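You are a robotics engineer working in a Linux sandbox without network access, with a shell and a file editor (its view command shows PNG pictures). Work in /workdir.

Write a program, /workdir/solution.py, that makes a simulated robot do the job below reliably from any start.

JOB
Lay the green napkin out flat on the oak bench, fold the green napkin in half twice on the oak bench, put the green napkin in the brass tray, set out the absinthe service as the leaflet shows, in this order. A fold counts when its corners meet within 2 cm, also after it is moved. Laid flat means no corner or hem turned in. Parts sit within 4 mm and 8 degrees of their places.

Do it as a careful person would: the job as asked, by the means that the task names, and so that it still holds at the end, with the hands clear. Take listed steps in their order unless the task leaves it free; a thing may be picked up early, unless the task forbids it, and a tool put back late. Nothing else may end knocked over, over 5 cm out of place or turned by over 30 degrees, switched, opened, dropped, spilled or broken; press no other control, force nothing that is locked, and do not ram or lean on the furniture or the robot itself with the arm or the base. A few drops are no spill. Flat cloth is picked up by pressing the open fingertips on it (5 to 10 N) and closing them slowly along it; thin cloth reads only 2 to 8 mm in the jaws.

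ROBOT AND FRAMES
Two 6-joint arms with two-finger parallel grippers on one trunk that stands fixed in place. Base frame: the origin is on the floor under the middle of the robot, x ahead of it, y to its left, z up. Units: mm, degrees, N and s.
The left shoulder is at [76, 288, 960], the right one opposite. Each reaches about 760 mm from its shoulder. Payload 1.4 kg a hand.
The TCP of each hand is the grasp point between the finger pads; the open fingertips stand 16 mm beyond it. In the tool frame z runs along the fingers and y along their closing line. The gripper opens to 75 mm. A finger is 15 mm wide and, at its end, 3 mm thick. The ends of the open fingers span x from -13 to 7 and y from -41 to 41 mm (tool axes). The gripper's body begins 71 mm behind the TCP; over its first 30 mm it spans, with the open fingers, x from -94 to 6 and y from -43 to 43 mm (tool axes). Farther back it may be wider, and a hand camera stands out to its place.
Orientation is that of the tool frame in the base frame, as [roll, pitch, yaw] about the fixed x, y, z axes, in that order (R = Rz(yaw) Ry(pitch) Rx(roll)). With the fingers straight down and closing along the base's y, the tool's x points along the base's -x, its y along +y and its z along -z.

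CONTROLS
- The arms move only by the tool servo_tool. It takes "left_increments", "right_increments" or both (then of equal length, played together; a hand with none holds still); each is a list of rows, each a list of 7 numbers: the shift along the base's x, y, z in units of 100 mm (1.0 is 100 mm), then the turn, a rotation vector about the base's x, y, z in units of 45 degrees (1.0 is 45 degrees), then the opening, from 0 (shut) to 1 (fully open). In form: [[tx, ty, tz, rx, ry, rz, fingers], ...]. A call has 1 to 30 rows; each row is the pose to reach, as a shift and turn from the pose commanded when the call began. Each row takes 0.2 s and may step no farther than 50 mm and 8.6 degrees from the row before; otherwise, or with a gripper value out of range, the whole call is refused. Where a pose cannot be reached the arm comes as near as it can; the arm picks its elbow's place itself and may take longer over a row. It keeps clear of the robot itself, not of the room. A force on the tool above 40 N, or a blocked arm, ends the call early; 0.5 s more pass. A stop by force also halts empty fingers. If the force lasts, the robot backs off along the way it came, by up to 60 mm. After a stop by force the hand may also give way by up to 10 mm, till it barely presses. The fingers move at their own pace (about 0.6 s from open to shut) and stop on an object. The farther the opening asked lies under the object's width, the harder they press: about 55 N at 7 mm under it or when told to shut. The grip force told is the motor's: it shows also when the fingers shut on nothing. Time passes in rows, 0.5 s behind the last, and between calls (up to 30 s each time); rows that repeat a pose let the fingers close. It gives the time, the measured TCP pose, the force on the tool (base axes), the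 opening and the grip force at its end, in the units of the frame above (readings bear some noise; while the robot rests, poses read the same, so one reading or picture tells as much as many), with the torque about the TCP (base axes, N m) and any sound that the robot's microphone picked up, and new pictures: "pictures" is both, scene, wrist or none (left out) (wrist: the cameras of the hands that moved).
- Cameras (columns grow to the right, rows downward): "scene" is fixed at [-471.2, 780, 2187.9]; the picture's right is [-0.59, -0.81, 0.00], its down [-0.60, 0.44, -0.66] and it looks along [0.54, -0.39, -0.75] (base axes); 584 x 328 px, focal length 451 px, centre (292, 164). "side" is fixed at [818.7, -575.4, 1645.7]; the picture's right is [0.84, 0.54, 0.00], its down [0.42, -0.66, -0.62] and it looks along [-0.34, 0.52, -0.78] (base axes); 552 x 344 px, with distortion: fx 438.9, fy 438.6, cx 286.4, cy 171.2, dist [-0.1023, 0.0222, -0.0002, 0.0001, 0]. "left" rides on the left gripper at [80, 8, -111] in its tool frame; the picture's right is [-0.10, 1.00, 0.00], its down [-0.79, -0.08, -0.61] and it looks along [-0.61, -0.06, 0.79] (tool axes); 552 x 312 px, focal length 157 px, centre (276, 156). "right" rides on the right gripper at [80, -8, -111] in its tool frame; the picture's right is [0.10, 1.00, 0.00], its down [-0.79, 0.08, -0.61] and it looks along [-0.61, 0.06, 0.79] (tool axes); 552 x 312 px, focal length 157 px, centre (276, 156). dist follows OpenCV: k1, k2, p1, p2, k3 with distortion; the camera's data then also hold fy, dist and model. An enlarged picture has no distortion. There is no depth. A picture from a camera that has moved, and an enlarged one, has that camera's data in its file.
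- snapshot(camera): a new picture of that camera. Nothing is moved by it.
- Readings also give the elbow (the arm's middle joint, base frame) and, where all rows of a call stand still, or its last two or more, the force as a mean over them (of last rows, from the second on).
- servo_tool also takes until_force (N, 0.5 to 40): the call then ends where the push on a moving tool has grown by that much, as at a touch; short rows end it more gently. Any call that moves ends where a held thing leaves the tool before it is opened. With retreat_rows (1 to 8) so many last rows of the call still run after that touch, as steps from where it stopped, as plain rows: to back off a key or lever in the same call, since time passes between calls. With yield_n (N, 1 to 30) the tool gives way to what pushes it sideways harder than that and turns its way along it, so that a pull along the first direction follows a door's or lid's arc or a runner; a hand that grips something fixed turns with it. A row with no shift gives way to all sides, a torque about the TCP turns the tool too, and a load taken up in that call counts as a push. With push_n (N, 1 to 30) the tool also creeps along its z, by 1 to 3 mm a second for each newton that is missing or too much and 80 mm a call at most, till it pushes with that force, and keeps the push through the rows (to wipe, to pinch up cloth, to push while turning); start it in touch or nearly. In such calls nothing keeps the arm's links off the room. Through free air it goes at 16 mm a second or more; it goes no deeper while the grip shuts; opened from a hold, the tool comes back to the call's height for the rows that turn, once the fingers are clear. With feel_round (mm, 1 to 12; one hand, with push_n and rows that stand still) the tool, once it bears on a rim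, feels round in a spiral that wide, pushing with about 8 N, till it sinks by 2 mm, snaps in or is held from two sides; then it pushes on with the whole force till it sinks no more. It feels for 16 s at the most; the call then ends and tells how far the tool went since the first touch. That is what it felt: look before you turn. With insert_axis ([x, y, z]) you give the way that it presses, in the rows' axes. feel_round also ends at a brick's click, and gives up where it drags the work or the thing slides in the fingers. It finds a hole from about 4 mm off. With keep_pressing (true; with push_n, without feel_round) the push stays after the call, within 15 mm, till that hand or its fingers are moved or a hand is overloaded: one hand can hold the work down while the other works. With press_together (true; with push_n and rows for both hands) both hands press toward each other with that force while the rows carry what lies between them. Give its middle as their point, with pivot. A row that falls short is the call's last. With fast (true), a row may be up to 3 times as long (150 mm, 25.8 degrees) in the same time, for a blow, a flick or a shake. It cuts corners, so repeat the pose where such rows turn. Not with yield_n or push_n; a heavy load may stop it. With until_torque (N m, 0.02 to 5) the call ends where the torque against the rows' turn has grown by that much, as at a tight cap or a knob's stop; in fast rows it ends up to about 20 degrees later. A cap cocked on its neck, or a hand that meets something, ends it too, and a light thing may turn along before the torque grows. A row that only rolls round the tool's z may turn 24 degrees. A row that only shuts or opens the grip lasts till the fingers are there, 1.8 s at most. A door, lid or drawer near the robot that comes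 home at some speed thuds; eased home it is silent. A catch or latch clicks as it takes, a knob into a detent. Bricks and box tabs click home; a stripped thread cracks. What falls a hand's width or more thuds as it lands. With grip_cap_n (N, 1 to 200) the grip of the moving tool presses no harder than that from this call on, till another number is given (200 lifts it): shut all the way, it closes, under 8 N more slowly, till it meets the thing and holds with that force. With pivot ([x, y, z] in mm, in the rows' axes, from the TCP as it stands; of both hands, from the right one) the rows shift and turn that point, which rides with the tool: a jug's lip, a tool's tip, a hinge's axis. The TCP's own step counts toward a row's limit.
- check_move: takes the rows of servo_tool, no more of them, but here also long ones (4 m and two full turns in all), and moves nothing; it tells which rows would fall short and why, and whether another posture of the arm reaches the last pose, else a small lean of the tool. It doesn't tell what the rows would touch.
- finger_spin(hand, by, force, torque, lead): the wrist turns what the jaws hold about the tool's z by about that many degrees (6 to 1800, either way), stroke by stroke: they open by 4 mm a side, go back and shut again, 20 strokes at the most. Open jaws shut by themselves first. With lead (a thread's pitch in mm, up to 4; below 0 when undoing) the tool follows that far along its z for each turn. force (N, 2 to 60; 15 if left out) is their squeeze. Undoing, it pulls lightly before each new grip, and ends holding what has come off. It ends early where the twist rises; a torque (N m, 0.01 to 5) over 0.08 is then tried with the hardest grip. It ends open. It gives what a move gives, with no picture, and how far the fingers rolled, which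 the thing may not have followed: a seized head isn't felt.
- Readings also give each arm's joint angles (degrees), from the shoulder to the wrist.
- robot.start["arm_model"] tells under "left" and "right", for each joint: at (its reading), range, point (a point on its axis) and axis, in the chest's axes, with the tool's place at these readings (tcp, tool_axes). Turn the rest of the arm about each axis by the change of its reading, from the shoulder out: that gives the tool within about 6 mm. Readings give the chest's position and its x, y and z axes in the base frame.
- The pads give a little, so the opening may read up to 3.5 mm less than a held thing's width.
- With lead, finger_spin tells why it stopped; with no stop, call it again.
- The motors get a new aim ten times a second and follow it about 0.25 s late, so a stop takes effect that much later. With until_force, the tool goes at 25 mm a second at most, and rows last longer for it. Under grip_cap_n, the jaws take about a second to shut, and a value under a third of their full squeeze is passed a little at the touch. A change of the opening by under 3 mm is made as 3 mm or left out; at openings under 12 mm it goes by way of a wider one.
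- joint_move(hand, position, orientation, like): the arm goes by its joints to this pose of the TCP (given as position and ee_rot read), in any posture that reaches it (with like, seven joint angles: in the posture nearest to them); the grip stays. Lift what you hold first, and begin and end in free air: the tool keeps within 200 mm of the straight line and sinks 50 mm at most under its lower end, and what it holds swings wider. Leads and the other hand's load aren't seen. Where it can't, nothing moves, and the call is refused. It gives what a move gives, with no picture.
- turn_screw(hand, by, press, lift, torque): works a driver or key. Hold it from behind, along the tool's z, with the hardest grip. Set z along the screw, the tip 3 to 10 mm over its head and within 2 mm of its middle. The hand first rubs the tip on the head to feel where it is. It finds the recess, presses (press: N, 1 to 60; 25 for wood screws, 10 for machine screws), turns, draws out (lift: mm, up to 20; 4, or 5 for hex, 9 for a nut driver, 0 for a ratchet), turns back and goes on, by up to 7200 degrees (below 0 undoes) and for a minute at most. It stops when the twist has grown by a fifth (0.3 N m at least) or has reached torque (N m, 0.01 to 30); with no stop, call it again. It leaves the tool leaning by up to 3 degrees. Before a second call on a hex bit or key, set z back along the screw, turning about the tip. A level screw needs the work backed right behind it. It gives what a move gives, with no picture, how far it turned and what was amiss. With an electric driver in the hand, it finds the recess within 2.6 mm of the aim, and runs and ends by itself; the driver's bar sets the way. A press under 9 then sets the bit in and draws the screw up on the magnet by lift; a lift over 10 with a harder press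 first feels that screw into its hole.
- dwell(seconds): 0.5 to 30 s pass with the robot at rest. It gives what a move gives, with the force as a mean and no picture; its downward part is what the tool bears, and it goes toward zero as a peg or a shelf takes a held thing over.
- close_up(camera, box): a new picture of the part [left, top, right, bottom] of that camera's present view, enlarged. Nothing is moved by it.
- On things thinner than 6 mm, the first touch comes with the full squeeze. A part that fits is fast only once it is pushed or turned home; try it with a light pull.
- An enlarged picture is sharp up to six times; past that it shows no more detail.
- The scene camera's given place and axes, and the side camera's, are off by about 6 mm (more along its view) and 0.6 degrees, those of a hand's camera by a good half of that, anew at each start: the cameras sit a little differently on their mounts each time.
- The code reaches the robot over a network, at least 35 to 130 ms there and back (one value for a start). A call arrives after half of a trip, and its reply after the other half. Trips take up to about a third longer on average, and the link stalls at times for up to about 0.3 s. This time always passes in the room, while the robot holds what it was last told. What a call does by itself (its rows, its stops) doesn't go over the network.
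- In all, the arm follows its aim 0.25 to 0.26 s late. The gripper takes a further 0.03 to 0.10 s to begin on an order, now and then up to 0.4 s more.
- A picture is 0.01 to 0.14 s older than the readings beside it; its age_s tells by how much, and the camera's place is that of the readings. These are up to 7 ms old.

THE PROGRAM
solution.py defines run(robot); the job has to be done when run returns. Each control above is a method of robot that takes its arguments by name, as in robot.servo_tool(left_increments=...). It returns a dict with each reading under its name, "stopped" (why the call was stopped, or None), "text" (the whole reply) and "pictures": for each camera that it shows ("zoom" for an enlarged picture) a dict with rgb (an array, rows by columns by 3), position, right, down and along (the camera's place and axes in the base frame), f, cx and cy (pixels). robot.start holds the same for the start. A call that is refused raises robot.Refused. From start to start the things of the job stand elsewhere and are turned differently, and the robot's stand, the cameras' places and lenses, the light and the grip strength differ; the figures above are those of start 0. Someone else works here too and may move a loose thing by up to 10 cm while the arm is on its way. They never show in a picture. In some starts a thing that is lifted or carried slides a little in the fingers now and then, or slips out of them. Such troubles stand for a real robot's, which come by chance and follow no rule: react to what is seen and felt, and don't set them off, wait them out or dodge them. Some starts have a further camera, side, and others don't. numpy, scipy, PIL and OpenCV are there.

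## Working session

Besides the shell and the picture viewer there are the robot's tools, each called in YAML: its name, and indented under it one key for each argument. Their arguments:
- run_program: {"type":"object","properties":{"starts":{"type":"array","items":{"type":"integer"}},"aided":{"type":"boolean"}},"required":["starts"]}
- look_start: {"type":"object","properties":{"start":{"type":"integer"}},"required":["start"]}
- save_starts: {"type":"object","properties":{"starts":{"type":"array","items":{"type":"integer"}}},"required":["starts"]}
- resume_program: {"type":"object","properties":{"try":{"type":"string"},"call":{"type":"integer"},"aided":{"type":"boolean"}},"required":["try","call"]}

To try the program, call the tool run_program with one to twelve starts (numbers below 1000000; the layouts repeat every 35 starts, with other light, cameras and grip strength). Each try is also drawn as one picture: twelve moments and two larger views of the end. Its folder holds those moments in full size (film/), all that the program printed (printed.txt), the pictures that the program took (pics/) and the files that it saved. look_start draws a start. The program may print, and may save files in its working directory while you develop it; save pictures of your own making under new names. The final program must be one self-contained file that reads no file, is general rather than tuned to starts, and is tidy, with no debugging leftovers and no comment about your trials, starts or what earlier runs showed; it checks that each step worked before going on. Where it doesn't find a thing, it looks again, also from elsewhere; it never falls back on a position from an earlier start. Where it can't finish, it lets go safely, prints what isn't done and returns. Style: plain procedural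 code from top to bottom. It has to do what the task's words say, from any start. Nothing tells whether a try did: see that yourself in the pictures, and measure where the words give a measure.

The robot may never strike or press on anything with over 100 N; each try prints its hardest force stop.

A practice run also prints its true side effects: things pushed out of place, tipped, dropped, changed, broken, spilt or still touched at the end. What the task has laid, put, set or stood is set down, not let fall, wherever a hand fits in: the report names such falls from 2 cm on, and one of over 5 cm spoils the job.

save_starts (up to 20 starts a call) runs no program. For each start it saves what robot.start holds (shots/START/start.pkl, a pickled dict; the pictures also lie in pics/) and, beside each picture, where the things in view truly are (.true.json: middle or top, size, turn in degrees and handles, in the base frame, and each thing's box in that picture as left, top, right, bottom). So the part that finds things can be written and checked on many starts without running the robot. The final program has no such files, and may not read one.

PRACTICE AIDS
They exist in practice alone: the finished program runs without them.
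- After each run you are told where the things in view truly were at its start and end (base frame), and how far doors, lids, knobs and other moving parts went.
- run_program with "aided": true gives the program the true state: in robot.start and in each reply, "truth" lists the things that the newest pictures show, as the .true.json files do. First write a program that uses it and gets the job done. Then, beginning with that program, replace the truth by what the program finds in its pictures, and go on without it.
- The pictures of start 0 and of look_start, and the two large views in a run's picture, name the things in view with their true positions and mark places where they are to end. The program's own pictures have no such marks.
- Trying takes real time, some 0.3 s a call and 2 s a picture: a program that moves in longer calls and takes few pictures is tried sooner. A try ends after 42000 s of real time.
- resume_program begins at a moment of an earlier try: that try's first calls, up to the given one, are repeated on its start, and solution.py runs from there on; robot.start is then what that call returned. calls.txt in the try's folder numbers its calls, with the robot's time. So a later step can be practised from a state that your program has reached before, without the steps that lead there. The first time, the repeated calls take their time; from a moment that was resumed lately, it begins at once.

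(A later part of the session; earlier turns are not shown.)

```bash
cd /workdir/dev; cat src/40_see_parts.py src/45_find_parts.py
```

```text
# ---------------------------------------------------------------- seeing the parts

# A part's pose is the middle of its foot and its axes. A round part has a profile of radii and heights, a square one a box.
# Rings are round edges, each a radius and a middle. The fingers take a part at the height `hold`.
PARTS = {
    "board": dict(hold=9, box=(270, 330, 9), rings=[(17, 0, -75, 23), (10, 0, -75, 23), (10.5, 113, -30, 36)]),
    "ring": dict(profile=[(17, 0), (17, 14)]),
    "block": dict(box=(14, 42, 7)),
    "holder": dict(hold=27, profile=[(10.5, 0), (10.5, 27)], rings=[(10.5, 0, 0, 27), (4, 0, 0, 27), (10.5, 0, 0, 0)]),
    "plank": dict(hold=16, box=(230, 80, 16), rings=[(25.3, -78, 0, 16), (27.3, -6, 0, 16), (16.3, 52, 0, 16), (7, 98, 0, 45), (5, 98, 0, 45)]),
    "socket": dict(hold=29, profile=[(7, 0), (7, 29)], rings=[(7, 0, 0, 29), (5, 0, 0, 29), (7, 0, 0, 0)]),
    "glass": dict(hold=72, profile=[(23.5, 0), (24.3, 10), (28.5, 90)], rings=[(28.5, 0, 0, 90), (26, 0, 0, 90), (23.8, 0, 0, 0.5)]),
    "carafe": dict(hold=103, profile=[(24, 0), (26, 3), (26, 58), (24, 70), (19.5, 80), (13, 92), (12.8, 112)],
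                   rings=[(12.8, 0, 0, 112), (10, 0, 0, 112), (26, 0, 0, 3)]),
    "miniature": dict(hold=74, profile=[(13.5, 0), (15, 2), (15, 52), (8.2, 64), (8.2, 80)],
                      rings=[(8.2, 0, 0, 80), (8.2, 0, 0, 64), (15, 0, 0, 52), (15.2, 0, 0, 44), (15.2, 0, 0, 18), (13.5, 0, 0, 0)]),
    "bowl": dict(hold=19, profile=[(19, 0), (24.5, 10.9), (29, 11), (29, 24)], rings=[(29, 0, 0, 24), (26.5, 0, 0, 24), (29, 0, 0, 11)]),
    "cube": dict(hold=13, box=(16, 16, 16), rings=[]),
    "stopper": dict(hold=22, profile=[(7.5, 0), (9, 3), (9, 13.6), (14, 13.7), (14, 27), (10, 31)],
                    rings=[(10, 0, 0, 31), (14, 0, 0, 27), (14, 0, 0, 13.7), (7.5, 0, 0, 0)]),
    "stirrer": dict(hold=110, profile=[(2, 0), (2.7, 2), (2.7, 101), (5, 101.1), (6.5, 103), (6.5, 116), (4, 119)],
                    rings=[(4, 0, 0, 119), (6.5, 0, 0, 116), (6.5, 0, 0, 103), (2.3, 0, 0, 0.5)]),
    "tip": dict(profile=[(2, 0), (2.7, 2), (2.7, 12)], rings=[(2.3, 0, 0, 0.5)]),
}
FIXTURES = {"ring": ("board", (0, -75, 9)), "block": ("board", (64, -85, 9)), "holder": ("board", (113, -30, 9)), "socket": ("plank", (98, 0, 16))}

# The spot of colour by which a part is found: its height, its radius, its tones and their spread.
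SPOTS = {
    "glass": (50, 22, (-0.1, 0.15, -0.09), (0.9, 0.09, 0.11)),
    "carafe": (45, 20, (-0.25, 0.18, 0.16), (0.8, 0.1, 0.09)),
    "miniature": (54, 11, (-0.5, 0.36, -0.5), (1.2, 0.24, 0.35)),
    "bowl": (17, 24, (0, 0.21, 0.26), (1.2, 0.09, 0.11)),
    "cube": (15, 7, (0.5, 0.23, 0.28), (0.6, 0.11, 0.13)),
    "stopper": (23, 12, (-0.1, -0.05, -0.7), (1.4, 0.2, 0.35)),
    "stirrer": (111, 6, (-1.1, -1.1, 0.05), (1.4, 0.6, 0.4)),
}


def extent(name):
    """A part's greatest radius and its height."""
    part = PARTS[name]
    return np.max(part["profile"], axis=0) if "profile" in part else np.array([length(part["box"][:2]) / 2, part["box"][2]])


def tilt_of(pose):
    return np.degrees(np.arccos(np.clip(pose[1][2, 2], -1, 1)))


def depth_in(part, points):
    """How deep these points, in the part's axes, lie in it; outside, how far they are from it, below 0."""
    if "box" in part:
        beyond = abs(points - part["box"][2] / 2 * Z) - np.array(part["box"]) / 2
    else:
        radii, heights = np.transpose(part["profile"])
        beyond = np.stack([length(points[..., :2]) - np.interp(points[..., 2], heights, radii), abs(points[..., 2] - heights[-1] / 2) - heights[-1] / 2], -1)
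    return -length(np.maximum(beyond, 0)) - np.minimum(beyond.max(-1), 0)


def skin(name, pose):
    """Points all over a part."""
    part = PARTS[name]
    if "box" in part:
        points = np.stack(np.meshgrid(*[np.linspace(-side / 2, side / 2, 2 + side // 15) for side in part["box"]]), -1) + part["box"][2] / 2 * Z
    else:
        radii, heights = np.transpose(part["profile"])
        levels = np.r_[heights, np.arange(0, heights[-1], 12)][:, None, None]
        points = np.interp(levels, heights, radii) * along(np.arange(0, 360, 20)) + levels * Z
    return pose[0] + points.reshape(-1, 3) @ pose[1].T


def contour(part, eye):
    """Points on the edges that a part shows to an eye, and the edges' directions, all in the part's axes."""
    edges = []
    for radius, *middle in part["rings"]:
        angles = np.linspace(0, 360, int(16 + radius), endpoint=False)
        edges.append(np.hstack([radius * along(angles) + middle, along(angles + 90)]))
    if "profile" in part:
        radii, heights = np.transpose(part["profile"])
        levels = np.arange(3.2, heights[-1], 4)[:, None]
        radius = np.interp(levels, heights, radii)
        slope = (np.interp(levels + 0.01, heights, radii) - radius) / 0.01
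        cosines = (radius + slope * (eye[2] - levels))[:, 0] / max(length(eye[:2]), 1)
        for side in (-1, 1):
            out = along(heading(eye) + side * np.degrees(np.arccos(np.clip(cosines, -1, 1))))
            edges.append(np.hstack([radius * out + levels * Z, unit(slope * out + Z)])[abs(cosines) < 1])
    for k, side in enumerate(part.get("box", [])):
        shares = np.stack(np.meshgrid(np.linspace(-0.4, 0.4, 5 + side // 12), (-0.5, 0.5), (-0.5, 0.5)), -1).reshape(-1, 3)
        edges.append(np.hstack([(np.roll(shares, k, 1) + Z / 2) * part["box"], 0 * shares + STILL[k]]))
    points, ways = np.hsplit(np.concatenate(edges), 2)
    shown = depth_in(part, points + unit(eye - points) * np.array([1.5, 4, 8, 13, 20, 30, 45])[:, None, None]).max(0) < 0.3
    return points[shown], ways[shown]


def edge_field(view, sigma):
    """How strongly each pixel of a view lies within some pixels of an edge, as a vector at twice the edge's angle."""
    fields = view.setdefault("fields", {})
    if not fields:
        light = blur(np.log(view["rgb"] + 20.0), 1.0)
        across, down = (cv2.Scharr(light, -1, *order, scale=1 / 32) for order in ((1, 0), (0, 1)))
        field = np.stack([(down ** 2 - across ** 2).sum(2), -2 * (across * down).sum(2)], -1)
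        strength = np.sqrt(length(field))[..., None] + 1e-6
        fields[0] = field / strength / (strength + 0.06)
    step = int(np.clip(round(2 * np.log2(2 * sigma)), 0, 11))
    if step not in fields:
        sigma = 2 ** (step / 2) / 2
        fields[step] = blur(fields[0], sigma) * np.float32(np.hypot(1, sigma / 1.6))
    return fields[step]


def changed(name, pose, changes):
    """The part's poses after these shifts and turns about its hold."""
    hold, axes = PARTS[name]["hold"] * Z, turn(changes[..., 3:]) @ pose[1]
    return pose[0] + pose[1] @ hold + changes[..., :3] - axes @ hold, axes


def edge_scorer(name, pose, views, margin):
    """A function that tells for poses near this one how well the views show the part's edges there, within so many mm."""
    probes = []
    for view in views:
        points, ways = contour(PARTS[name], (view["place"] - pose[0]) @ pose[1])
        places = pose[0] + points @ pose[1].T
        shown = seen(view, places)
        if shown.any():
            across, down = unit(project(view, places + 0.1 * ways @ pose[1].T) - project(view, places))[shown].T
            field = edge_field(view, margin * view["f"] / ((places[shown].mean(0) - view["place"]) @ view["axes"][:, 2]))
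            probes.append((view, field, points[shown], np.c_[across ** 2 - down ** 2, 2 * across * down]))

    def scores(feet, axes):
        found = [(sample(field, project(view, feet[:, None] + points @ axes.transpose(0, 2, 1))) * wanted).sum(2) for view, field, points, wanted in probes]
        return np.tanh(np.hstack(found + [np.zeros((len(feet), 6))])).mean(1)

    return scores


def fit_part(name, pose, views, shifts, spins, reach=4.0, finest=0.4, stay=0.0):
    """The pose at which the views show the part best, and its score, after shifts along some axes and turns about others.

    With `stay`, each change has to gain so much of the score, and a large one a few times that.
    """
    shifts, spins = np.reshape(shifts, (-1, 3)), np.reshape(spins, (-1, 3)) * np.degrees(1 / max(extent(name)[0], 0.7 * PARTS[name]["hold"]))
    freedoms = np.block([[shifts, 0 * shifts], [0 * spins, spins]])
    steps = np.stack(np.meshgrid(*[[0, -1, 1]] * len(freedoms), indexing="ij"), -1).reshape(-1, len(freedoms))
    steps, total = steps[abs(steps).sum(1) <= 3], 0
    leaps = np.kron(np.eye(len(freedoms)), np.linspace(-2.5 * reach, 2.5 * reach, 20)[:, None])
    for size in reach * 0.5 ** np.arange(np.log2(reach / finest * 4)):
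        scorer, changes = edge_scorer(name, pose, views, max(size / 2, finest)), np.r_[size * steps, leaps]
        for _ in range(5):
            feet, axes = changed(name, pose, changes @ freedoms)
            scores = scorer(feet, axes)
            best = np.argmax(scores - stay * np.log1p((total + changes) ** 2 / 4).sum(1))
            pose, total = (feet[best], axes[best]), total + changes[best]
            if best == 0:
                break
    return pose, scores[best]


def refit(name, pose, views, reach=4.0, finest=0.4, tilting=True):
    """Fits a loose part by all the shifts and turns that change its looks."""
    ray = unit(sum(unit(view["place"] - pose[0] - PARTS[name]["hold"] * pose[1][:, 2]) for view in views))
    across = unit(np.cross(ray, X))
    return fit_part(name, pose, views, [1.5 * ray, across, np.cross(ray, across)], pose[1].T[np.array([tilting, tilting, "box" in PARTS[name]])], reach, finest)


def tint_scores(name, points, views):
    """How much more like the part's spot of colour the views look at these points than round them."""
    _, radius, tint, spread = SPOTS[name]
    total, count = np.zeros(points.shape[:-1]), np.zeros(points.shape[:-1])
    for view in views:
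        shown = seen(view, points) & (length(points - view["place"]) < 560)
        if shown.any():
            tone = tones(blur(view["rgb"], 0.7)) - JOB["bench"][view["hand"]]
            like = np.exp(-(((tone - tint) / spread) ** 2).sum(2))
            sigma = max(0.6, 0.5 * radius * view["f"] / np.median((points[shown] - view["place"]) @ view["axes"][:, 2]))
            near, wide = (ndimage.uniform_filter(like, 1 + 2 * round(reach * sigma)) for reach in (1.5, 6))
            total[shown] += sample(np.sqrt(np.maximum(near - wide, 0)), project(view, points[shown]))
            count += shown
    return total / np.maximum(count + 0.5, len(views) / 4)


def first_guesses(name, spot, views):
    """The few best of all the ways in which a part may stand or lie with its spot of colour about there."""
    height, radius = SPOTS[name][:2]
    stands = [turn(yaw * Z) for yaw in ((0, 30, 60) if name == "cube" else (0,))]
    if spot[2] < BOARD_TOP + extent(name)[0] + 30:
        stands += [turn(180 * X)] * (name in ("bowl", "stopper"))
        stands += [turn(yaw * Z) @ turn((25 if name in ("bowl", "cube") else 88) * Y) for yaw in range(0, 360, 15)]
    guesses = []
    for axes in stands:
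        pose = spot - height * axes[:, 2], axes
        drops = np.array([BENCH, BOARD_TOP, PLANK_TOP - 8, PLANK_TOP]) - skin(name, pose)[:, 2].min()
        drops = drops[abs(drops) < 35] if drops[-1] > -25 else np.arange(-15, 16, 5)
        if len(drops):
            shifts = np.stack(np.meshgrid(*[np.arange(-max(12, radius), max(12, radius) + 1, 4)] * 2, drops, 0, 0, 0), -1).reshape(-1, 6)
            scores = edge_scorer(name, pose, views, 2.5)(*changed(name, pose, shifts))
            guesses.append((scores.max() + (abs(axes[2, 2]) > 0.99), changed(name, pose, shifts[scores.argmax()])))
    return [pose for _, pose in sorted(guesses, key=lambda guess: -guess[0])[:5]]


def search(name, views, low, high, count=3, guesses=()):
    """Likely poses of a part whose spot of colour lies between these corners, each with its score, the best first."""
    grid = np.stack(np.meshgrid(*map(np.arange, low, high, np.clip(SPOTS[name][1], 6, 9) * np.array([1, 1, 1.5])), indexing="ij"), -1)
    tints = tint_scores(name, grid, views)
    peaks = (tints == ndimage.maximum_filter(tints, (7, 7, 11))) & (tints > 0.55 * tints.max())
    found = []
    for tint, *spot in sorted(np.c_[tints[peaks], grid[peaks]].tolist(), reverse=True)[:count]:
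        near = sorted((view for view in views if seen(view, np.array([spot]))[0]), key=lambda view: length(spot - view["place"]))[:6]
        finest = 0.3 + 0.5 * length(spot - near[0]["place"]) / near[0]["f"]
        fits = [refit(name, pose, near, 3, finest, finest < 0.8 or 10 < tilt_of(pose) < 170) for pose in [*guesses, *first_guesses(name, spot, near)]]
        found += sorted(((pose, score + 0.3 * tint - 0.04 * ramp(tilt_of(pose), 0, 30) - 0.2 * ramp(skin(name, pose)[:, 2].min(), BENCH - 6, BENCH - 20))
                         for pose, score in fits), key=lambda fit: -fit[1])[:1]
    return sorted(found, key=lambda fit: -fit[1])


def fit_slab(name, middle, yaws, views):
    """The best pose of the board or the plank about this middle of its top, with one of these headings."""
    return max((refit(name, (middle - extent(name)[1] * Z, turn(yaw * Z)), views, 4, 1.2, False) for yaw in yaws), key=lambda fit: fit[1])


def find_board(views):
    middle, yaw, _ = pin_rectangle(views, lambda t: ramp(t[..., 1] + 0.25 * t[..., 0], 0.05, 0.15), PARTS["board"]["box"][:2], BOARD_TOP,
                                   (100, -620), (720, 50), range(-120, -59, 4))
    return fit_slab("board", middle, [yaw], views)


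def find_plank(views):
    middle, yaw, _ = pin_rectangle(views, lambda t: ramp(t[..., 2] - t[..., 1], 0.03, 0.11) * (t[..., 0] > -1.6), PARTS["plank"]["box"][:2], PLANK_TOP,
                                   (JOB["front"], -620), (760, 50), range(0, 180, 4))
    return fit_slab("plank", middle, [yaw, yaw + 180], views)
# ---------------------------------------------------------------- keeping track of the parts

HIGH = 915.0

# For each part, in the leaflet's order: what it goes on, where its foot is then, and how deep it sinks in.
SEATS = {
    "glass": ("plank", (-78, 0, 8), 8),
    "carafe": ("plank", (-6, 0, 8), 8),
    "miniature": ("plank", (52, 0, 8), 8),
    "bowl": ("glass", (0, 0, 79.3), 11),
    "cube": ("bowl", (0, 0, 3), 0),
    "stopper": ("carafe", (0, 0, 98.7), 13),
    "stirrer": ("socket", (0, 0, 2), 27),
}


def within(pose, place):
    """The pose of a thing that stands at this place of another."""
    return pose[0] + pose[1] @ place, pose[1]


def hold_of(name, pose):
    return within(pose, PARTS[name]["hold"] * Z)[0]


def seat_of(name):
    base, place, _ = SEATS[name]
    return within(JOB["things"][base], place)[0], JOB["things"]["plank"][1]


def box_round(points, margin):
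    return np.stack(np.meshgrid(*np.transpose([np.min(points, 0) - margin, np.max(points, 0) + margin])), -1).reshape(-1, 3)


def note(name, pose):
    """Keeps in mind where a thing is, with all that is on it, and sets the posts that the arms keep clear of."""
    things = JOB["things"]
    things[name] = pose
    for fixture, (owner, place) in FIXTURES.items():
        if owner == name:
            note(fixture, within(pose, place))
    for part in JOB["seated"]:
        if SEATS[part][0] == name:
            note(part, seat_of(part))
    JOB["posts"] = list(JOB["others"])
    for name in things.keys() & {*SEATS, "plank", "socket"}:
        (radius, height), (foot, axes) = extent(name), things[name]
        ends = foot + np.array([-75 * X, 75 * X] if name == "plank" else [0 * Z, height * Z]) @ axes.T
        JOB["posts"] += [(x, y, min(radius, 40) + 11, skin(name, things[name])[:, 2].max())
                         for x, y, _ in np.linspace(*ends, 1 + round(length((ends[1] - ends[0])[:2]) / 45))]


def behind(view, poses):
    """The view with these parts counted as standing in front."""
    covers = list(view["other"])
    for name, (foot, axes) in poses.items():
        radii, heights = np.transpose(PARTS[name].get("profile", [(11, 0), (11, 16)]))
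        covers += [(*(foot + height * axes[:, 2]), 0.9 * np.interp(height, heights, radii)) for height in np.arange(radii[0], heights[-1], 6)]
    return {**{key: value for key, value in view.items() if key != "clear"}, "other": covers}


def refit_plank(views, reach):
    parts = {name: JOB["things"][name] for name in JOB["seated"]}
    return refit("plank", JOB["things"]["plank"], [behind(view, parts) for view in views], reach, 0.4, False)


def look_round():
    """Pictures of the whole board from six places over it."""
    middle, views = JOB["things"]["board"][0], []
    for ahead, left, yaw in ((-70, 150, 20), (50, 170, 60), (10, -30, 95), (50, -110, 0), (-80, -110, -20), (-10, 90, -60)):
        place = at_height(middle + (ahead, left, 0), 965)
        travel({"right": (place, reaching("right", place, yaw))}, FULL_OPENING)
        views.append(look("right"))
    return views


def take_stock(views=()):
    """Looks round and notes where the board and all the loose parts are. Returns the likely poses of each."""
    views = [*views, *look_round()]
    note("board", refit("board", JOB["things"]["board"], views, 3, 1.2, False)[0])
    middle = JOB["things"]["board"][0]
    found = {name: search(name, views, np.array([JOB["front"], middle[1] - 190, BENCH + 5]), middle + (280, 340, 140))
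             for name in SEATS if name not in JOB["seated"]}
    found["plank"] = [find_plank(views)]
    for name, options in found.items():
        if options:
            note(name, options[0][0])
    log('stock', *[f"{n[:4]} {off(n, o[0][0])} {[round(float(s), 2) for _, s in o]}" for n, o in found.items() if o])  #dev
    return {name: [pose for pose, _ in options] for name, options in found.items()}


def room_for(points, apart=()):
    """How far these points are from the bench, the trunk and all things but the named ones."""
    return min(points[:, 2].min() - BENCH, (points[:, [0, 2]] - TRUNK).max(1).min(),
               *(-depth_in(PARTS[name], (points - foot) @ axes).max() for name, (foot, axes) in JOB["things"].items() if name not in apart))


def close_views(points, names):
    """Enlarged pictures of these points from two sides, from which no other things than the named ones stand before them."""
    target, views, bearings = (points.min(0) + points.max(0)) / 2, [], np.arange(0, 360, 30)
    for _ in range(2):
        options = []
        for bearing in bearings:
            pose, cost = viewpoint("right", target, bearing, 30, np.clip(1070 - target[2], 240, 310), aheads=[16])
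            sight = target + np.outer(np.arange(0, 160, 10), along(bearing) / 2 + 0.87 * Z)
            options.append((cost + max(0, HIGH - 5 - pose[0][2]) + max(0, 12 - room_for(sight, [*names, "board", "plank"])), bearing, pose))
        _, bearing, pose = min(options, key=lambda option: option[0])
        travel({"right": pose}, FULL_OPENING)
        views.append(look("right", points))
        bearings = bearings[abs(wrap(bearings - bearing)) > 70]
    return views


def stirrer_in_tube(pose, views):
    """The stirrer's rod is hard to see: where it stands in a tube, its foot is taken to be at the foot of that."""
    head = hold_of("stirrer", pose)
    for tube in ("holder", "socket"):
        if length(head - hold_of("stirrer", JOB["things"][tube])) < 20:
            way = unit(head - refit(tube, JOB["things"][tube], views, 3, 0.4, False)[0][0])
            return head - PARTS["stirrer"]["hold"] * way, turn(np.degrees(np.cross(Z, way)))
    return pose


def examine(name, pose):
    """Looks closely at where a part is thought to be, and notes its pose. Tells whether it is there."""
    views = close_views(box_round(skin(name, pose), 12), [name])
    if name == "plank":
        found = [refit_plank(views, 4)]
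    else:
        spot = within(pose, SPOTS[name][0] * Z)[0]
        found = search(name, views, spot - 30, spot + 30, 1, [pose])
    log('examine', name, *[f"{off(name, p)} {s:.2f}" for p, s in found])  #dev
    if not found or found[0][1] < (0.36 if name == "plank" else 0.39):
        sketch(views, {name: p for p, s in found})  #dev
        return False
    note(name, stirrer_in_tube(found[0][0], views) if name == "stirrer" else found[0][0])
    sketch(views, {name: JOB['things'][name]})  #dev
    return True


def locate(name):
    """Makes sure where a part is; if it is not where it was last seen, looks for it all round."""
    if name in JOB["things"] and examine(name, JOB["things"][name]):
        return
    if not any(examine(name, pose) for pose in take_stock()[name]):
        raise Unfinished(f"the {name} is not to be seen")
```

```bash
cd /workdir/dev; cat src/50_parts.py; cat devlog.py 2>/dev/null || ls
```

```text
# ---------------------------------------------------------------- planning the moves of parts

# How wide each part is in the jaws, how hard it is gripped and what it weighs.
GRIPS = {"glass": (57, 35, 1.0), "carafe": (26, 35, 1.0), "miniature": (16, 35, 0.5), "bowl": (56, 25, 0.4), "cube": (16, 9, 0),
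         "stopper": (27, 25, 0.2), "stirrer": (12, 35, 0.1)}
PAD = np.array([-3.0, 0, 8])
FINGER = np.array([(x, y, z) for z, back, thick in ((16, -7, 3), (8, -14, 5), (0, -20, 7), (-10, -29, 10), (-20, -37, 14), (-32, -47, 18), (-45, -58, 23), (-58, -70, 27))
                   for x in np.linspace(back, 6, 2 - back // 9) for y in (0, thick / 2, thick)])


def room_for_hand(pose, opening, apart):
    """How far the right hand is from the bench and from all things but the named ones."""
    place, axes = pose
    fingers = place + np.concatenate([(FINGER + min(opening, FULL_OPENING) / 2 * Y) * (1, side, 1) for side in (-1, 1)]) @ axes.T
    body = balls("right", place, axes)[np.r_[HAND_BALLS[:, 2] < -70, [True] * 5]]
    return min([room_for(fingers, apart)] + [(-depth_in(PARTS[name], (body[:, :3] - foot) @ turned) - body[:, 3]).min()
                                             for name, (foot, turned) in JOB["things"].items() if name not in apart])


def ways_to_hold(name, pose, lean, opening, top, apart):
    """The tool's poses from which it can hold a part at this lean to its axis, coming straight down from this height, with their costs."""
    found = []
    for yaw in range(0, 360, 90 if name == "cube" else 15):
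        axes = pose[1] @ pointing(yaw, lean)
        place = hold_of(name, pose) - axes @ PAD
        if axes[2, 2] < -0.3 and abs(axes[2, 1]) < 0.45:
            cost = 150 * abs(axes[2, 1]) + 20 * (1 + axes[2, 2]) + max(strain("right", at_height(place, z), axes, True, [], 55) for z in (place[2], top))
            if cost < 200:
                room = min(room_for_hand((place + up * Z, axes), opening, apart) for up in (4, 20, 45, 80))
                sight = np.linspace(place, place + 35 * Z + axes @ ARM["right"]["mount"][0], 20)
                found.append((cost + max(0, 9 - room) ** 2 + 3 * max(0, 8 - room_for(sight, apart)), (place, axes)))
    return found


def is_allowed(pose):
    """Whether the robot lets its right hand come down to this pose, which near its trunk only it can tell."""
    if pose[0][0] > 275:
        return True
    place, axes = forward("right", ARM["right"]["order"])
    stops = [np.array([330, pose[0][1], HIGH]), pose[0] + 60 * Z, pose[0] - 5 * X]
    places, all_axes = forward("right", [joints("right", stop, pose[1]) - ARM["right"]["offset"] for stop in stops])
    rows = np.c_[(places - place) / 100, turn_of(all_axes @ axes.T) / 45, np.ones(3)]
    return "hand would fall short: row" not in JOB["robot"].check_move(right_increments=rows.tolist())["text"]


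def way_across(name, start, end, rise):
    """The lowest good way, as poses of the tool, on which a part is carried between two holds, and its cost."""
    held = (skin(name, JOB["things"][name]) - start[0]) @ start[1]
    ways = []
    for up in range(0, 141, 20):
        height = max(start[0][2] + 45, end[0][2] + rise) + up
        stops = [(at_height(start[0], height), start[1]), (at_height(end[0], height), end[1])]
        poses = [stops[0], *line(*stops, 20)]
        room = min(min(room_for(place + held @ axes.T, [name]), room_for_hand((place, axes), GRIPS[name][0], [name])) for place, axes in poses)
        ways.append((stops, max(strain("right", *pose, True, [], 55) for pose in poses) + max(0, 15 - room) ** 2 + up / 20))
        if room > 15:
            break
    return min(ways, key=lambda way: way[1])


def plan_move(name, goal, rise, apart=()):
    """The cost of the best move of a part to this pose, its hold and its way. The part comes down by `rise` at least."""
    pose, width = JOB["things"][name], GRIPS[name][0]
    pairs, plans = [], [(np.inf, None, None)]
    for lean in range(-170, 181, 10) if tilt_of(pose) + tilt_of(goal) > 45 else range(-30, 41, 10):
        starts = ways_to_hold(name, pose, lean, width + 16, HIGH, [name])
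        ends = ways_to_hold(name, goal, lean, width + 8, max(HIGH, hold_of(name, goal)[2] + rise), [name, *apart]) if starts else []
        for start_cost, start in starts if ends else []:
            costs = [cost + length(turn_of(end[1] @ start[1].T)) / 20 for cost, end in ends]
            pairs.append((start_cost + min(costs) + abs(lean - 15) / 10, start, ends[np.argmin(costs)][1]))
    for cost, start, end in sorted(pairs, key=lambda pair: pair[0]):
        if len(plans) < 15 and cost + 8 < min(400, *(plan[0] for plan in plans)) and is_allowed(start) and is_allowed(end):
            way, way_cost = way_across(name, start, end, rise)
            plans.append((cost + way_cost, start, way))
    return min(plans, key=lambda plan: plan[0])


def free_places(name):
    """A few places on the board, apart from each other, with the most room round them for this part."""
    foot, axes = JOB["things"]["board"]
    places = foot + level_grid((-75, -130), (105, 135), 10, PARTS["board"]["box"][2]).reshape(-1, 3) @ axes.T
    room = np.min([-depth_in(PARTS[other], (places + up * Z - where) @ turned) for other, (where, turned) in JOB["things"].items()
                   if other not in (name, "board") for up in (5, 20)], axis=0)
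    worth, found = np.minimum(room, extent(name)[0] + 30) - abs(places[:, 0] - 370) / 20, []
    for _ in range(4):
        found.append(places[worth.argmax()])
        worth[length(places - found[-1]) < 70] = -np.inf
    return [place for place in found if room[length(places - place).argmin()] > extent(name)[0] + 6]


def squared(name, pose):
    """The same pose, told with the part's y level, and for the cube with its topmost face as its top. A slight tilt is left out."""
    middle, axes = within(pose, extent(name)[1] / 2 * Z)
    if name == "cube":
        axes = max(axes @ Rotation.create_group("O").as_matrix(), key=lambda axes: axes[2, 2])
    if tilt_of((middle, axes)) < (7 if name != "stirrer" else 0.5):
        axes = turn(heading(axes[:, 0]) * Z)
        return (middle - 8 * Z if name == "cube" else hold_of(name, pose) - PARTS[name]["hold"] * Z), axes
    if name != "cube":
        axes = turn(heading(axes[:, 2]) * Z) @ turn(tilt_of(pose) * Y)
    return middle - extent(name)[1] / 2 * axes[:, 2], axes


def plan_parking(name):
    """A goal on the board, with the cost, hold and way of the move: upright, or else lying crosswise, as it can best be stood up."""
    places, (radius, height) = free_places(name), extent(name)
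    lying = [turn(bearing * Z) @ turn(90 * Y) for bearing in (90, -90) if tilt_of(JOB["things"][name]) > 45]
    best = None, np.inf, None, None
    for goal in [(place, STILL) for place in places] + [(place + radius * Z - height / 2 * axes[:, 2], axes) for place in places for axes in lying]:
        if best[1] > 35 + tilt_of(goal) and room_for(skin(name, goal), [name, "board"]) > 4:
            cost, hold, way = plan_move(name, goal, 40)
            best = min(best, (goal, cost + tilt_of(goal), hold, way), key=lambda plan: plan[1])
    return best


# ---------------------------------------------------------------- handling the parts

def grips(name):
    return -6 < ARM["right"]["opening"] - GRIPS[name][0] < 4.5 and JOB["reply"]["right_gripper_force"] > 3


def convey(name, *stops, **options):
    """Takes the held part through these poses of the tool. Tells whether it is still in the hand."""
    for stop in stops:
        for _ in range(3):
            if not grips(name) or not move("right", stop, **options)["stopped"]:
                break
    return grips(name)


def open_and_rise():
    """Opens the fingers a little and goes straight up."""
    set_fingers("right", min(ARM["right"]["opening"] + 9, FULL_OPENING), grip_cap_n=200)
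    show('right', 'open')  #dev
    raise_by(["right"], 22, 8, push=0 * Z, free=False)
    raise_by(["right"], max(1, HIGH - ARM["right"]["aim"][0][2]))


def pick_up(name, hold):
    """Takes a part at this hold, if it is still seen there from just over it. Tells whether it is in the hand."""
    (place, axes), pose, (width, force, weight) = hold, JOB["things"][name], GRIPS[name]
    over = skin(name, pose)[:, 2].max() + 32 - place[2]
    travel({"right": (at_height(place, max(HIGH, place[2] + over)), axes)}, min(width + 16, FULL_OPENING))
    move("right", place + over * Z)
    settle("right", 2)
    view = look("right", box_round(skin(name, pose), 8))
    found, score = fit_part(name, pose, [view], [X, Y], [], 3)
    log('   seen', (found[0] - pose[0]).round(1), round(score, 2)); sketch([view], {name: found})  #dev
    if score < 0.22 or length(found[0] - pose[0]) > 9:
        return False
    note(name, found)
    place = place + found[0] - pose[0]
    move("right", place + (over - 8) * Z, place, step=10, free=False)
    if length(tool("right")[0] - place) > 6:
        return False
    set_fingers("right", width + 4, rest=1)
    set_fingers("right", 0, grip_cap_n=force, rest=5)
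    show('right', 'shut')  #dev
    place, axes = tool("right")
    JOB["held"] = (found[0] - place) @ axes - (hold_of(name, found) - place) @ axes[:, 1] * Y, axes.T @ found[1]
    return convey(name, (place + 35 * Z, axes), step=10, push=weight * Z, free=False)


def held_pose():
    """Where the part in the hand is."""
    place, axes = tool("right")
    return place + axes @ JOB["held"][0], axes @ JOB["held"][1]


def presenting(name, goal, up):
    """The tool's pose at which the held part is so far over this pose, turned no more than need be."""
    axes = ARM["right"]["aim"][1]
    axes = turn(np.degrees(np.cross(axes @ JOB["held"][1][:, 2], goal[1][:, 2]))) @ axes
    if name == "cube":
        axes = turn(wrap(heading(goal[1][:, 0]) - heading(axes @ JOB["held"][1][:, 0]), 90) * Z) @ axes
    return goal[0] + up * Z - axes @ JOB["held"][0], axes


def see_held(name, goal, up):
    """Comes down to so far over the goal, and looks on the way, against two backgrounds, how the part lies in the fingers."""
    views = []
    for height in (up + 20, up):
        if not convey(name, presenting(name, goal, height), step=20):
            return False
        views.append(look("right", box_round(skin(name, held_pose()), 8)))
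    views[0].update(place=views[1]["place"], axes=views[1]["axes"], tool=views[1]["tool"])
    place, axes = tool("right")
    ray, closing = unit(place - views[1]["place"]), axes[:, 1]
    shifts = [ray, np.cross(ray, closing)] + [closing / 3] * (name != "cube")
    if name == "stirrer":
        pose, score = fit_part(name, held_pose(), views, shifts, [np.cross(closing, Z)], 2, 0.3, 0.03)
        angles = np.arange(-12, 12, 0.15)
        feet, turned = changed(name, pose, np.outer(angles, np.r_[0 * Z, closing]))
        best = np.argmax(edge_scorer("tip", pose, views, 0.3)(feet, turned) - 0.02 * np.log1p(angles ** 2))
        pose = feet[best], turned[best]
    else:
        pose, score = fit_part(name, held_pose(), views, shifts, [closing], 2.5, 0.3, 0.02)
    log('   held', ((pose[0] - place) @ axes - JOB['held'][0]).round(1), round(score, 2), off(name, pose)); sketch(views[1:], {name: pose})  #dev
    JOB["held"] = (pose[0] - place) @ axes, axes.T @ pose[1]
    return True


def see_base(name):
    """Looks past the held part at what it is to go on, and notes its pose. Tells whether it is still there."""
    base = SEATS[name][0]
    pose, seat = JOB["things"][base], seat_of(name)[0]
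    points = skin(base, pose)
    in_front = {name: held_pose(), **{part: JOB["things"][part] for part in JOB["seated"] if base == "plank"}}
    view = behind(look("right", box_round(points[length(points - seat) < 85], 6)), in_front)
    found, score = fit_part(base, pose, [view], [X, Y], [Z] * (base == "plank"), 2.5, 0.3, 0.01)
    log('   base', (within(found, SEATS[name][1])[0] - seat).round(1), round(score, 2), off(base, found)); sketch([view], {base: found})  #dev
    if score > 0.25:
        note(base, found)
    return score > 0.25


def hover(name, goal, up):
    """Brings the foot of the held part right over this pose, from above."""
    for _ in range(5):
        move("right", presenting(name, goal, up + 14), presenting(name, goal, up), step=8)
        miss = held_pose()[0] - goal[0] - up * Z
        log('   hover', miss.round(1), round(tilt_of(held_pose()), 1))  #dev
        if length(miss[:2]) < (0.8 if SEATS[name][0] == "plank" else 1.3):
            break
        move("right", presenting(name, goal, up + 8))
        settle("right", 1.0, 2)


def release(name):
    """Lets go of the part that stands on something."""
    note(name, held_pose())
    move("right", tool("right"), push=0 * Z, free=False)
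    open_and_rise()


def set_part_down(name, goal):
    """Sets the held part down on a level place. Tells whether it got there."""
    if see_held(name, goal, 20) and convey(name, presenting(name, goal, 8), presenting(name, goal, -2), step=5, free=False):
        release(name)
        return True
    return False


def insert(name):
    """Sets the held part into its seat. Where it catches on the rim, it is pushed aside towards the middle, and is next aimed that way."""
    sink, aside = SEATS[name][2], 0 * Z
    for _ in range(7):
        if not (see_held(name, seat_of(name), sink + 16) and see_base(name)):
            return False
        goal = seat_of(name)[0] + aside, seat_of(name)[1]
        hover(name, goal, sink + 5)
        peek(name, 'hover')  #dev
        if not convey(name, presenting(name, goal, -2.5), step=3, free=False):
            return False
        miss = held_pose()[0] - goal[0]
        log('   down', miss.round(1), JOB['reply']['right_force']); peek(name, 'down')  #dev
        if miss[2] < max(2.5, sink / 3) and length(miss[:2]) < 4 + sink / 6:
            release(name)
            return True
        aside = 0.7 * aside + unit(miss * (1, 1, 0))
        convey(name, tool("right")[0] + 15 * Z, free=False)
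    return False


def is_seated(name):
    """Looks at a part and what it stands on, and tells whether it is at its seat."""
    seat = seat_of(name)
    points = skin(name, seat) if name != "cube" else skin("bowl", JOB["things"]["bowl"])
    views = close_views(box_round(points, 18), [name, SEATS[name][0]])
    if name == "cube":
        note("bowl", refit("bowl", JOB["things"]["bowl"], views, 2, 0.4, False)[0])
        seat = seat_of(name)
    pose, score = fit_part(name, seat, views, STILL, STILL[2:] if name == "cube" else STILL[:2], 3, 0.4, 0.005)
    miss = hold_of(name, pose) - hold_of(name, seat)
    skew = length(turn_of(pose[1] @ seat[1].T)) * (name != "stirrer")
    log('seated?', name, miss.round(1), round(skew, 1), round(score, 2)); sketch(views, {name: pose}); peek(name, 'end', False)  #dev
    return score > 0.25 and skew < 6 and abs(miss[2]) < 4.5 and length(miss[:2]) < {"stirrer": 10, "cube": 2.8}.get(name, 5)


def park(name):
    """Takes a part to a free place on the board, upright if it can be. Tells whether it got there."""
    goal, cost, hold, way = plan_parking(name)
    log('== park', name, round(min(cost, 999)), *([goal[0].round(), round(tilt_of(goal)), desc('right', *hold), desc('right', *way[1])] if hold else []))  #dev
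    if cost > 300:
        raise Unfinished(f"there is no way to take the {name}")
    if pick_up(name, hold) and convey(name, *way, step=28) and set_part_down(name, goal):
        return True
    open_and_rise()
    return False


def take_to_seat(name):
    """Takes a part to its seat, or back if it won't go in, or first to a place from where it can. Tells whether it went in."""
    base, _, sink = SEATS[name]
    cost, hold, way = plan_move(name, seat_of(name), sink + 36, [base, "glass"] * (name == "cube"))
    log('== plan', name, round(min(cost, 999)), *([desc('right', *hold), desc('right', *way[1]), round(way[1][0][2])] if hold else []))  #dev
    start = JOB["things"][name]
    if cost > (150 if tilt_of(start) < 45 else 30):
        park(name)
        return False
    if pick_up(name, hold) and convey(name, *way, step=28) and insert(name):
        return True
    if not (convey(name, *way[::-1], step=28) and set_part_down(name, start)):
        open_and_rise()
    return False


def set_out(name):
    """Puts a part at its seat."""
    for attempt in range(7):
        if attempt or not JOB["seated"]:
            locate("plank")
        locate(name)
        note(name, squared(name, JOB["things"][name]))
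        if length(JOB["things"][name][0] - seat_of(name)[0]) < 8 and is_seated(name) or take_to_seat(name) and is_seated(name):
            JOB["seated"].append(name)
            note(name, seat_of(name))
            return
    raise Unfinished(f"the {name} did not go into its seat")


def clear_bench():
    """Puts the parts that lie beside the board, where the napkin is to be spread, on the board."""
    foot, axes = JOB["things"]["board"]
    for name in SEATS:
        for _ in range(4):
            if name in JOB["things"] and name not in ("glass", "carafe") and ((skin(name, JOB["things"][name]) - foot) @ axes)[:, 0].min() > -130:
                break
            locate(name)
            note(name, squared(name, JOB["things"][name]))
            if ((skin(name, JOB["things"][name]) - foot) @ axes)[:, 0].min() > -140:
                break
            park(name)
import pickle, time, traceback
say = print
def log(*a):
    with open('dev.txt', 'a') as f: say(*a, file=f)
print = log
class Logged:
    """dev only: records every call"""
    def __init__(self, robot):
        self._r = robot; self.start = robot.start; self.Refused = robot.Refused; self.log = [('start', {}, {k: v for k, v in robot.start.items() if k != 'pictures'}, {c: {a: b for a, b in p.items() if a != 'rgb'} for c, p in robot.start['pictures'].items()})]
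        self.truth = {t['name']: t for t in robot.start.get('truth', [])}
        self.n = 0
    def __getattr__(self, name):
        def call(**kw):
            r = getattr(self._r, name)(**kw)
            self.n += 1
            self.truth.update({t['name']: t for t in r.get('truth', [])})
            if name != 'check_move' and (r.get('stopped') or 'out of reach' in r.get('text', '')):
                print('!! call', self.n, r.get('stopped'), [x for x in r['text'].split('\n') if 'out of reach' in x])
            self.log.append((name, kw, {k: v for k, v in r.items() if k != 'pictures'}, {c: {a: b for a, b in p.items() if a != 'rgb'} for c, p in r.get('pictures', {}).items()}))
            self.log[-1][2]['orders'] = {h: (a['order'], a['push'], a['aim']) for h, a in ARM.items()}
            return r
        return call
VIEWS = []
_view_of = view_of
def view_of(hand, picture):
    v = _view_of(hand, picture); v['n'] = JOB['robot'].n; v['way'] = ARM[hand]['way']
    VIEWS.append({**{k: x for k, x in v.items() if k != 'rgb'}, 'raw': {a: b for a, b in picture.items() if a != 'rgb'}})
    return v
STATES = {}; T0 = time.time()
def mark(tag):
    import copy
    STATES[JOB['robot'].n] = (tag, copy.deepcopy(ARM), copy.deepcopy({k: v for k, v in JOB.items() if k not in ('robot', 'reply')}))
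    print(f"== mark {tag} call {JOB['robot'].n} t={JOB['reply'].get('t')} real {time.time() - T0:.0f}")
def restore(robot, run, n):
    import glob
    d = pickle.load(open(glob.glob(f'/workdir/runs/{run}')[0] + '/log.pkl', 'rb'))
    tag, arm, job = d['states'][n]
    ARM.update(arm); JOB.update(job); JOB['robot'] = robot; JOB['reply'] = d['reply'][n] if n in d.get('reply', {}) else robot.start; robot.n = n
    JOB.setdefault('bench', {h: np.array([4.9, -0.27, -0.33]) for h in SIDE})
    for a in ARM.values(): a.setdefault('lens', (156.8, np.array([552, 312])))
def dump():
    pickle.dump(dict(log=JOB['robot'].log, views=VIEWS, arm=ARM, states=STATES), open('log.pkl', 'wb'))
def show(hand, tag=''):
    p, R = tool(hand); a = ARM[hand]; r = JOB['reply']
    print(f"{tag} #{JOB['robot'].n} t={r['t']} {hand} p={p.round(1)} miss={(p - a['aim'][0]).round(1)} r={length(turn_of(R @ a['aim'][1].T)):.1f} F={r[hand + '_force']} open={r[hand + '_opening']} gf={r[hand + '_gripper_force']}")
def nap(tag='', cam='side'):
    cam = cam if cam in JOB['robot'].start.get('pictures', {cam: 0}) or JOB.get('side') else 'scene'
    JOB['robot'].snapshot(camera=cam); t = JOB['robot'].truth['green napkin']
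    print(tag, f"#{JOB['robot'].n}", np.array(t['own_corners']).astype(int).tolist(), t['lies_open'], t['top_z'])
    return np.array(t['own_corners'])
np.set_printoptions(precision=2, suppress=True, linewidth=160)
def run(robot):
    robot = Logged(robot); JOB['robot'] = robot
    try:
        main(robot)
    except Exception:
        log(traceback.format_exc()); say(traceback.format_exc()[-300:])
    finally:
        dump()
def desc(h, p, R): return f"{h} lean {np.degrees(np.arccos(min(1, -R[2,2]))):.0f} body->{heading(-R[:,2]):.0f} cam->{heading(R[:,0]):.0f} q={joints(h,p,R).round()}"
POSTS0 = [(250, -170, 32, 834), (414, -181, 30, 856), (400, -279, 18, 824)] + [(519 + (y + 259) * -.01, y + 9, 45, 790) for y in (-185, -235, -285, -335)]

_outline = outline
def outline(views, *a, **k):
    sh = _outline(views, *a, **k); low, high, cell = (170, JOB.get('lane', 125) - 300), (720, JOB.get('lane', 125) + 280), 1.5
    g = level_grid(low, high, cell, BENCH + 1)
    im = sum(np.clip(sample(v['rgb'], project(v, g)) * 1.2, 0, 255) * seen(v, g)[..., None] for v in views) / np.maximum(sum(seen(v, g) * 1. for v in views), 1)[..., None]
    im = im.astype(np.uint8)[::-1, ::-1].copy(); px = lambda p: (int((high[1] - p[1]) / cell), int((high[0] - p[0]) / cell)); tag = f"#{JOB['robot'].n}"
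    if sh is not None:
        for p, gp in zip(*sh): cv2.circle(im, px(p), 0, (0, 0, 255) if gp < 3 else (0, 255, 255) if gp < 6 else (255, 255, 0) if gp < 12 else (255, 0, 0), -1)
        for c in flat_corners(sh):
            cv2.line(im, px(c['tip']), px(c['tip'] + 30 * along(c['inward'])), (255, 255, 255), 1); cv2.putText(im, f"{c['fault']:.1f}", px(c['tip']), 0, .45, (255, 255, 255), 1)
        tag += f' area {area(sh[0]) / 370 ** 2:.2f}'
    t = JOB['robot'].truth.get('green napkin')
    if t:
        for k, c in enumerate(t['own_corners']): cv2.circle(im, px(mine(c) if JOB.get('mine') else c), 3, (255, 0, 255), 1); cv2.putText(im, f"{k}:{c[2] - 736:.0f}", np.add(px(c), (5, 14)), 0, .4, (255, 0, 255), 1)
    cv2.putText(im, tag, (3, 14), 0, .45, (255, 255, 0), 1); cv2.imwrite(f"o{JOB['robot'].n:04d}.png", im[..., ::-1])
    return sh
def variant():
    """dev only: pops the next variant from a queue file"""
    import fcntl
    with open('/workdir/dev/queue.txt', 'r+') as f:
        fcntl.flock(f, fcntl.LOCK_EX); lines = f.read().strip().split('\n'); f.seek(0); f.truncate(); f.write('\n'.join(lines[1:]))
    print('VARIANT', lines[0], time.strftime('%H:%M:%S')); return eval('dict(' + lines[0] + ')')
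def spread(t): return f"{cdist(t, t).max():.0f}/{cdist(t[:, :2], t[:, :2]).max():.0f}"
def truth_posts():
    T = JOB['robot'].truth; posts = []
    for name, t in T.items():
        if 'foot_top_z' not in t or name in ('absinthe board',): continue
        c, (a, b), top = np.array(t['centre']), t['size'][:2], t['foot_top_z'][1]
        if t.get('tilt', 0) > 45 and name != 'carafe stopper': posts.append((c[0], c[1], max(t['size']) / 2 + 8, top))
        elif max(a, b) < 70: posts.append((c[0], c[1], max(a, b) / 2 + 5, top))
        elif name == 'walnut serving plank': posts += [(*(c + k * along(t['yaw']))[:2], 45, 790) for k in (-75, -25, 25, 75)]
        elif name != 'brass tray': posts += [(*(c + i * a / 2 * along(t['yaw']) + j * b / 2 * along(t['yaw'] + 90))[:2], 15, top) for i in np.linspace(-1, 1, 7) for j in np.linspace(-1, 1, 7) if max(abs(i), abs(j)) == 1]
    return posts
def hems(tag):
    t = nap(tag); log('   hems', length(t - fingertips('left')).round(), spread(t)); return t
FIXED = {'side': ([818.7, -575.4, 1645.7], [[0.84, 0.54, 0], [0.42, -0.66, -0.62], [-0.34, 0.52, -0.78]], 432, (286, 171)), 'scene': ([-471.2, 780, 2187.9], [[-0.59, -0.81, 0], [-0.60, 0.44, -0.66], [0.54, -0.39, -0.75]], 451, (292, 164))}
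def spy(tag, centre=(400, 125, 760), half=250):
    """dev only: enlarged picture of a fixed camera, saved as s####.png"""
    cam = 'side' if JOB.get('side') else 'scene'; c = JOB.get('fixed', {}).get(cam)
    p, R, f, m = (c['position'], [c['right'], c['down'], c['along']], c['f'], (c['cx'], c['cy'])) if c else FIXED[cam]
    l = np.array(R) @ (np.array(centre, float) - p); u = np.array(m) + f * l[:2] / l[2]; h = f * half / l[2] * np.array([1, .62])
    im = JOB['robot'].close_up(camera=cam, box=[*(np.clip(u, h + 1, [551, 327] - h) - h).tolist(), *(np.clip(u, h + 1, [551, 327] - h) + h).tolist()])['pictures']['zoom']['rgb']
    im = np.clip(255 * (im / 255.) ** 0.6, 0, 255).astype(np.uint8); cv2.putText(im, f"{JOB['robot'].n} {tag}", (3, 22), 0, .8, (255, 255, 0), 2); cv2.imwrite(f"s{JOB['robot'].n:04d}.png", im[..., ::-1])
    t = JOB['robot'].truth.get('green napkin')
    if t: log(tag, f"#{JOB['robot'].n}", np.array(t['own_corners']).astype(int).tolist(), t['lies_open'], t['top_z']); return np.array(t['own_corners'])
_restore = restore
def restore(robot, run, n):
    _restore(robot, run, n)
    if 'fixed' not in JOB: JOB['fixed'] = pickle.load(open(f'/workdir/runs/{run}/log.pkl', 'rb'))['log'][0][3]
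_view_of2 = view_of
def view_of(hand, picture):
    v = _view_of2(hand, picture)
    if JOB.get('keep'): cv2.imwrite(f'v{len(VIEWS) - 1:04d}.png', v['rgb'][..., ::-1])
    return v
def layers():
    JOB['keep'] = True; k = len(VIEWS); c = np.array([485, JOB['lane'] - 165, BENCH])
    inspect('left', square_round(c, 55), 1, 15, 260)
    for v in VIEWS[k:]: v['part'] = 'layers'; v['corners'] = JOB['robot'].truth['green napkin']['own_corners']
    JOB['keep'] = False
NAMES = {'board': 'absinthe board', 'plank': 'walnut serving plank', 'glass': 'reservoir glass', 'carafe': 'small carafe', 'miniature': 'absinthe miniature', 'bowl': 'dripper bowl', 'cube': 'absinthe sugar cube', 'stopper': 'carafe stopper', 'stirrer': 'stirrer'}
def off(n, p):
    t = JOB['robot'].truth.get(NAMES.get(n))
    if not t: return f"@{p[0].round().astype(int)} t{tilt_of(p):.0f}"
    return f"{(p[0] + p[1][:, 2] * (22.5 if n == 'plank' else extent(n)[1] / 2) - t['centre']).round(1)} t{tilt_of(p):.0f}/{t['tilt']}"
SK = [0]
def sketch(views, poses):
    for v in views:
        im = (255 * (v['rgb'] / 255.) ** .7).astype(np.uint8)
        for (n, pose), col in zip(poses.items(), ((0, 0, 255), (255, 0, 255))):
            p = pose[0] + contour(PARTS[n], (v['place'] - pose[0]) @ pose[1])[0] @ pose[1].T
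            for q in project(v, p[seen(v, p)]): cv2.circle(im, tuple(np.clip(q * 16, -9999, 99999).round().astype(int)), 12, col, -1, cv2.LINE_AA, 4)
        cv2.putText(im, f"{SK[0]} #{v.get('n')}", (3, 18), 0, .6, (255, 255, 0), 2); cv2.imwrite(f"k{SK[0]:03d}.jpg", im[..., ::-1]); SK[0] += 1
        for w in VIEWS:
            if w['n'] == v.get('n'): w['poses'] = poses; w['other'] = v['other']; w['truth'] = {k: JOB['robot'].truth.get(m) for k, m in NAMES.items()}
def true_miss(name):
    T = JOB['robot'].truth
    if NAMES[name] not in T: return ''
    t = T[NAMES[name]]; b = SEATS[name][0]; u = T[NAMES['plank' if b == 'socket' else b]]
    seat = at_height(u['centre'], u['foot_top_z'][0]) + turn(u['yaw'] * Z) @ (np.array(SEATS[name][1]) + np.array([98, 0, 16]) * (b == 'socket'))
    return f"{(at_height(t['centre'], t['foot_top_z'][0]) - seat).round().astype(int)}t{t['tilt']}" + (f"y{wrap(t['yaw'] - T[NAMES['plank']]['yaw'], 90):.0f}" if name == 'cube' else '')
def peek(name, tag, snap=True):
    if snap and JOB['robot'].truth: spy_(f'{name} {tag}', seat_of(name)[0] + 25 * Z, 90)
    log('   TRUE', name, tag, true_miss(name))
def spy_(tag, c, half):
    t = JOB['robot'].truth; global log; keep, log = log, lambda *a: None; spy(tag, c, half); log = keep
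def mine(p):
    p = np.array(p, float); return p + np.radians(1.5) * np.cross(Z, p - [150, -70, 0])
def corners_(c):
    print('   sides', length(c - np.roll(c, 1, 0)).round(), 'diag', length(c[:2] - c[2:]).round(), 'h', c[:, 2] - 736)
```

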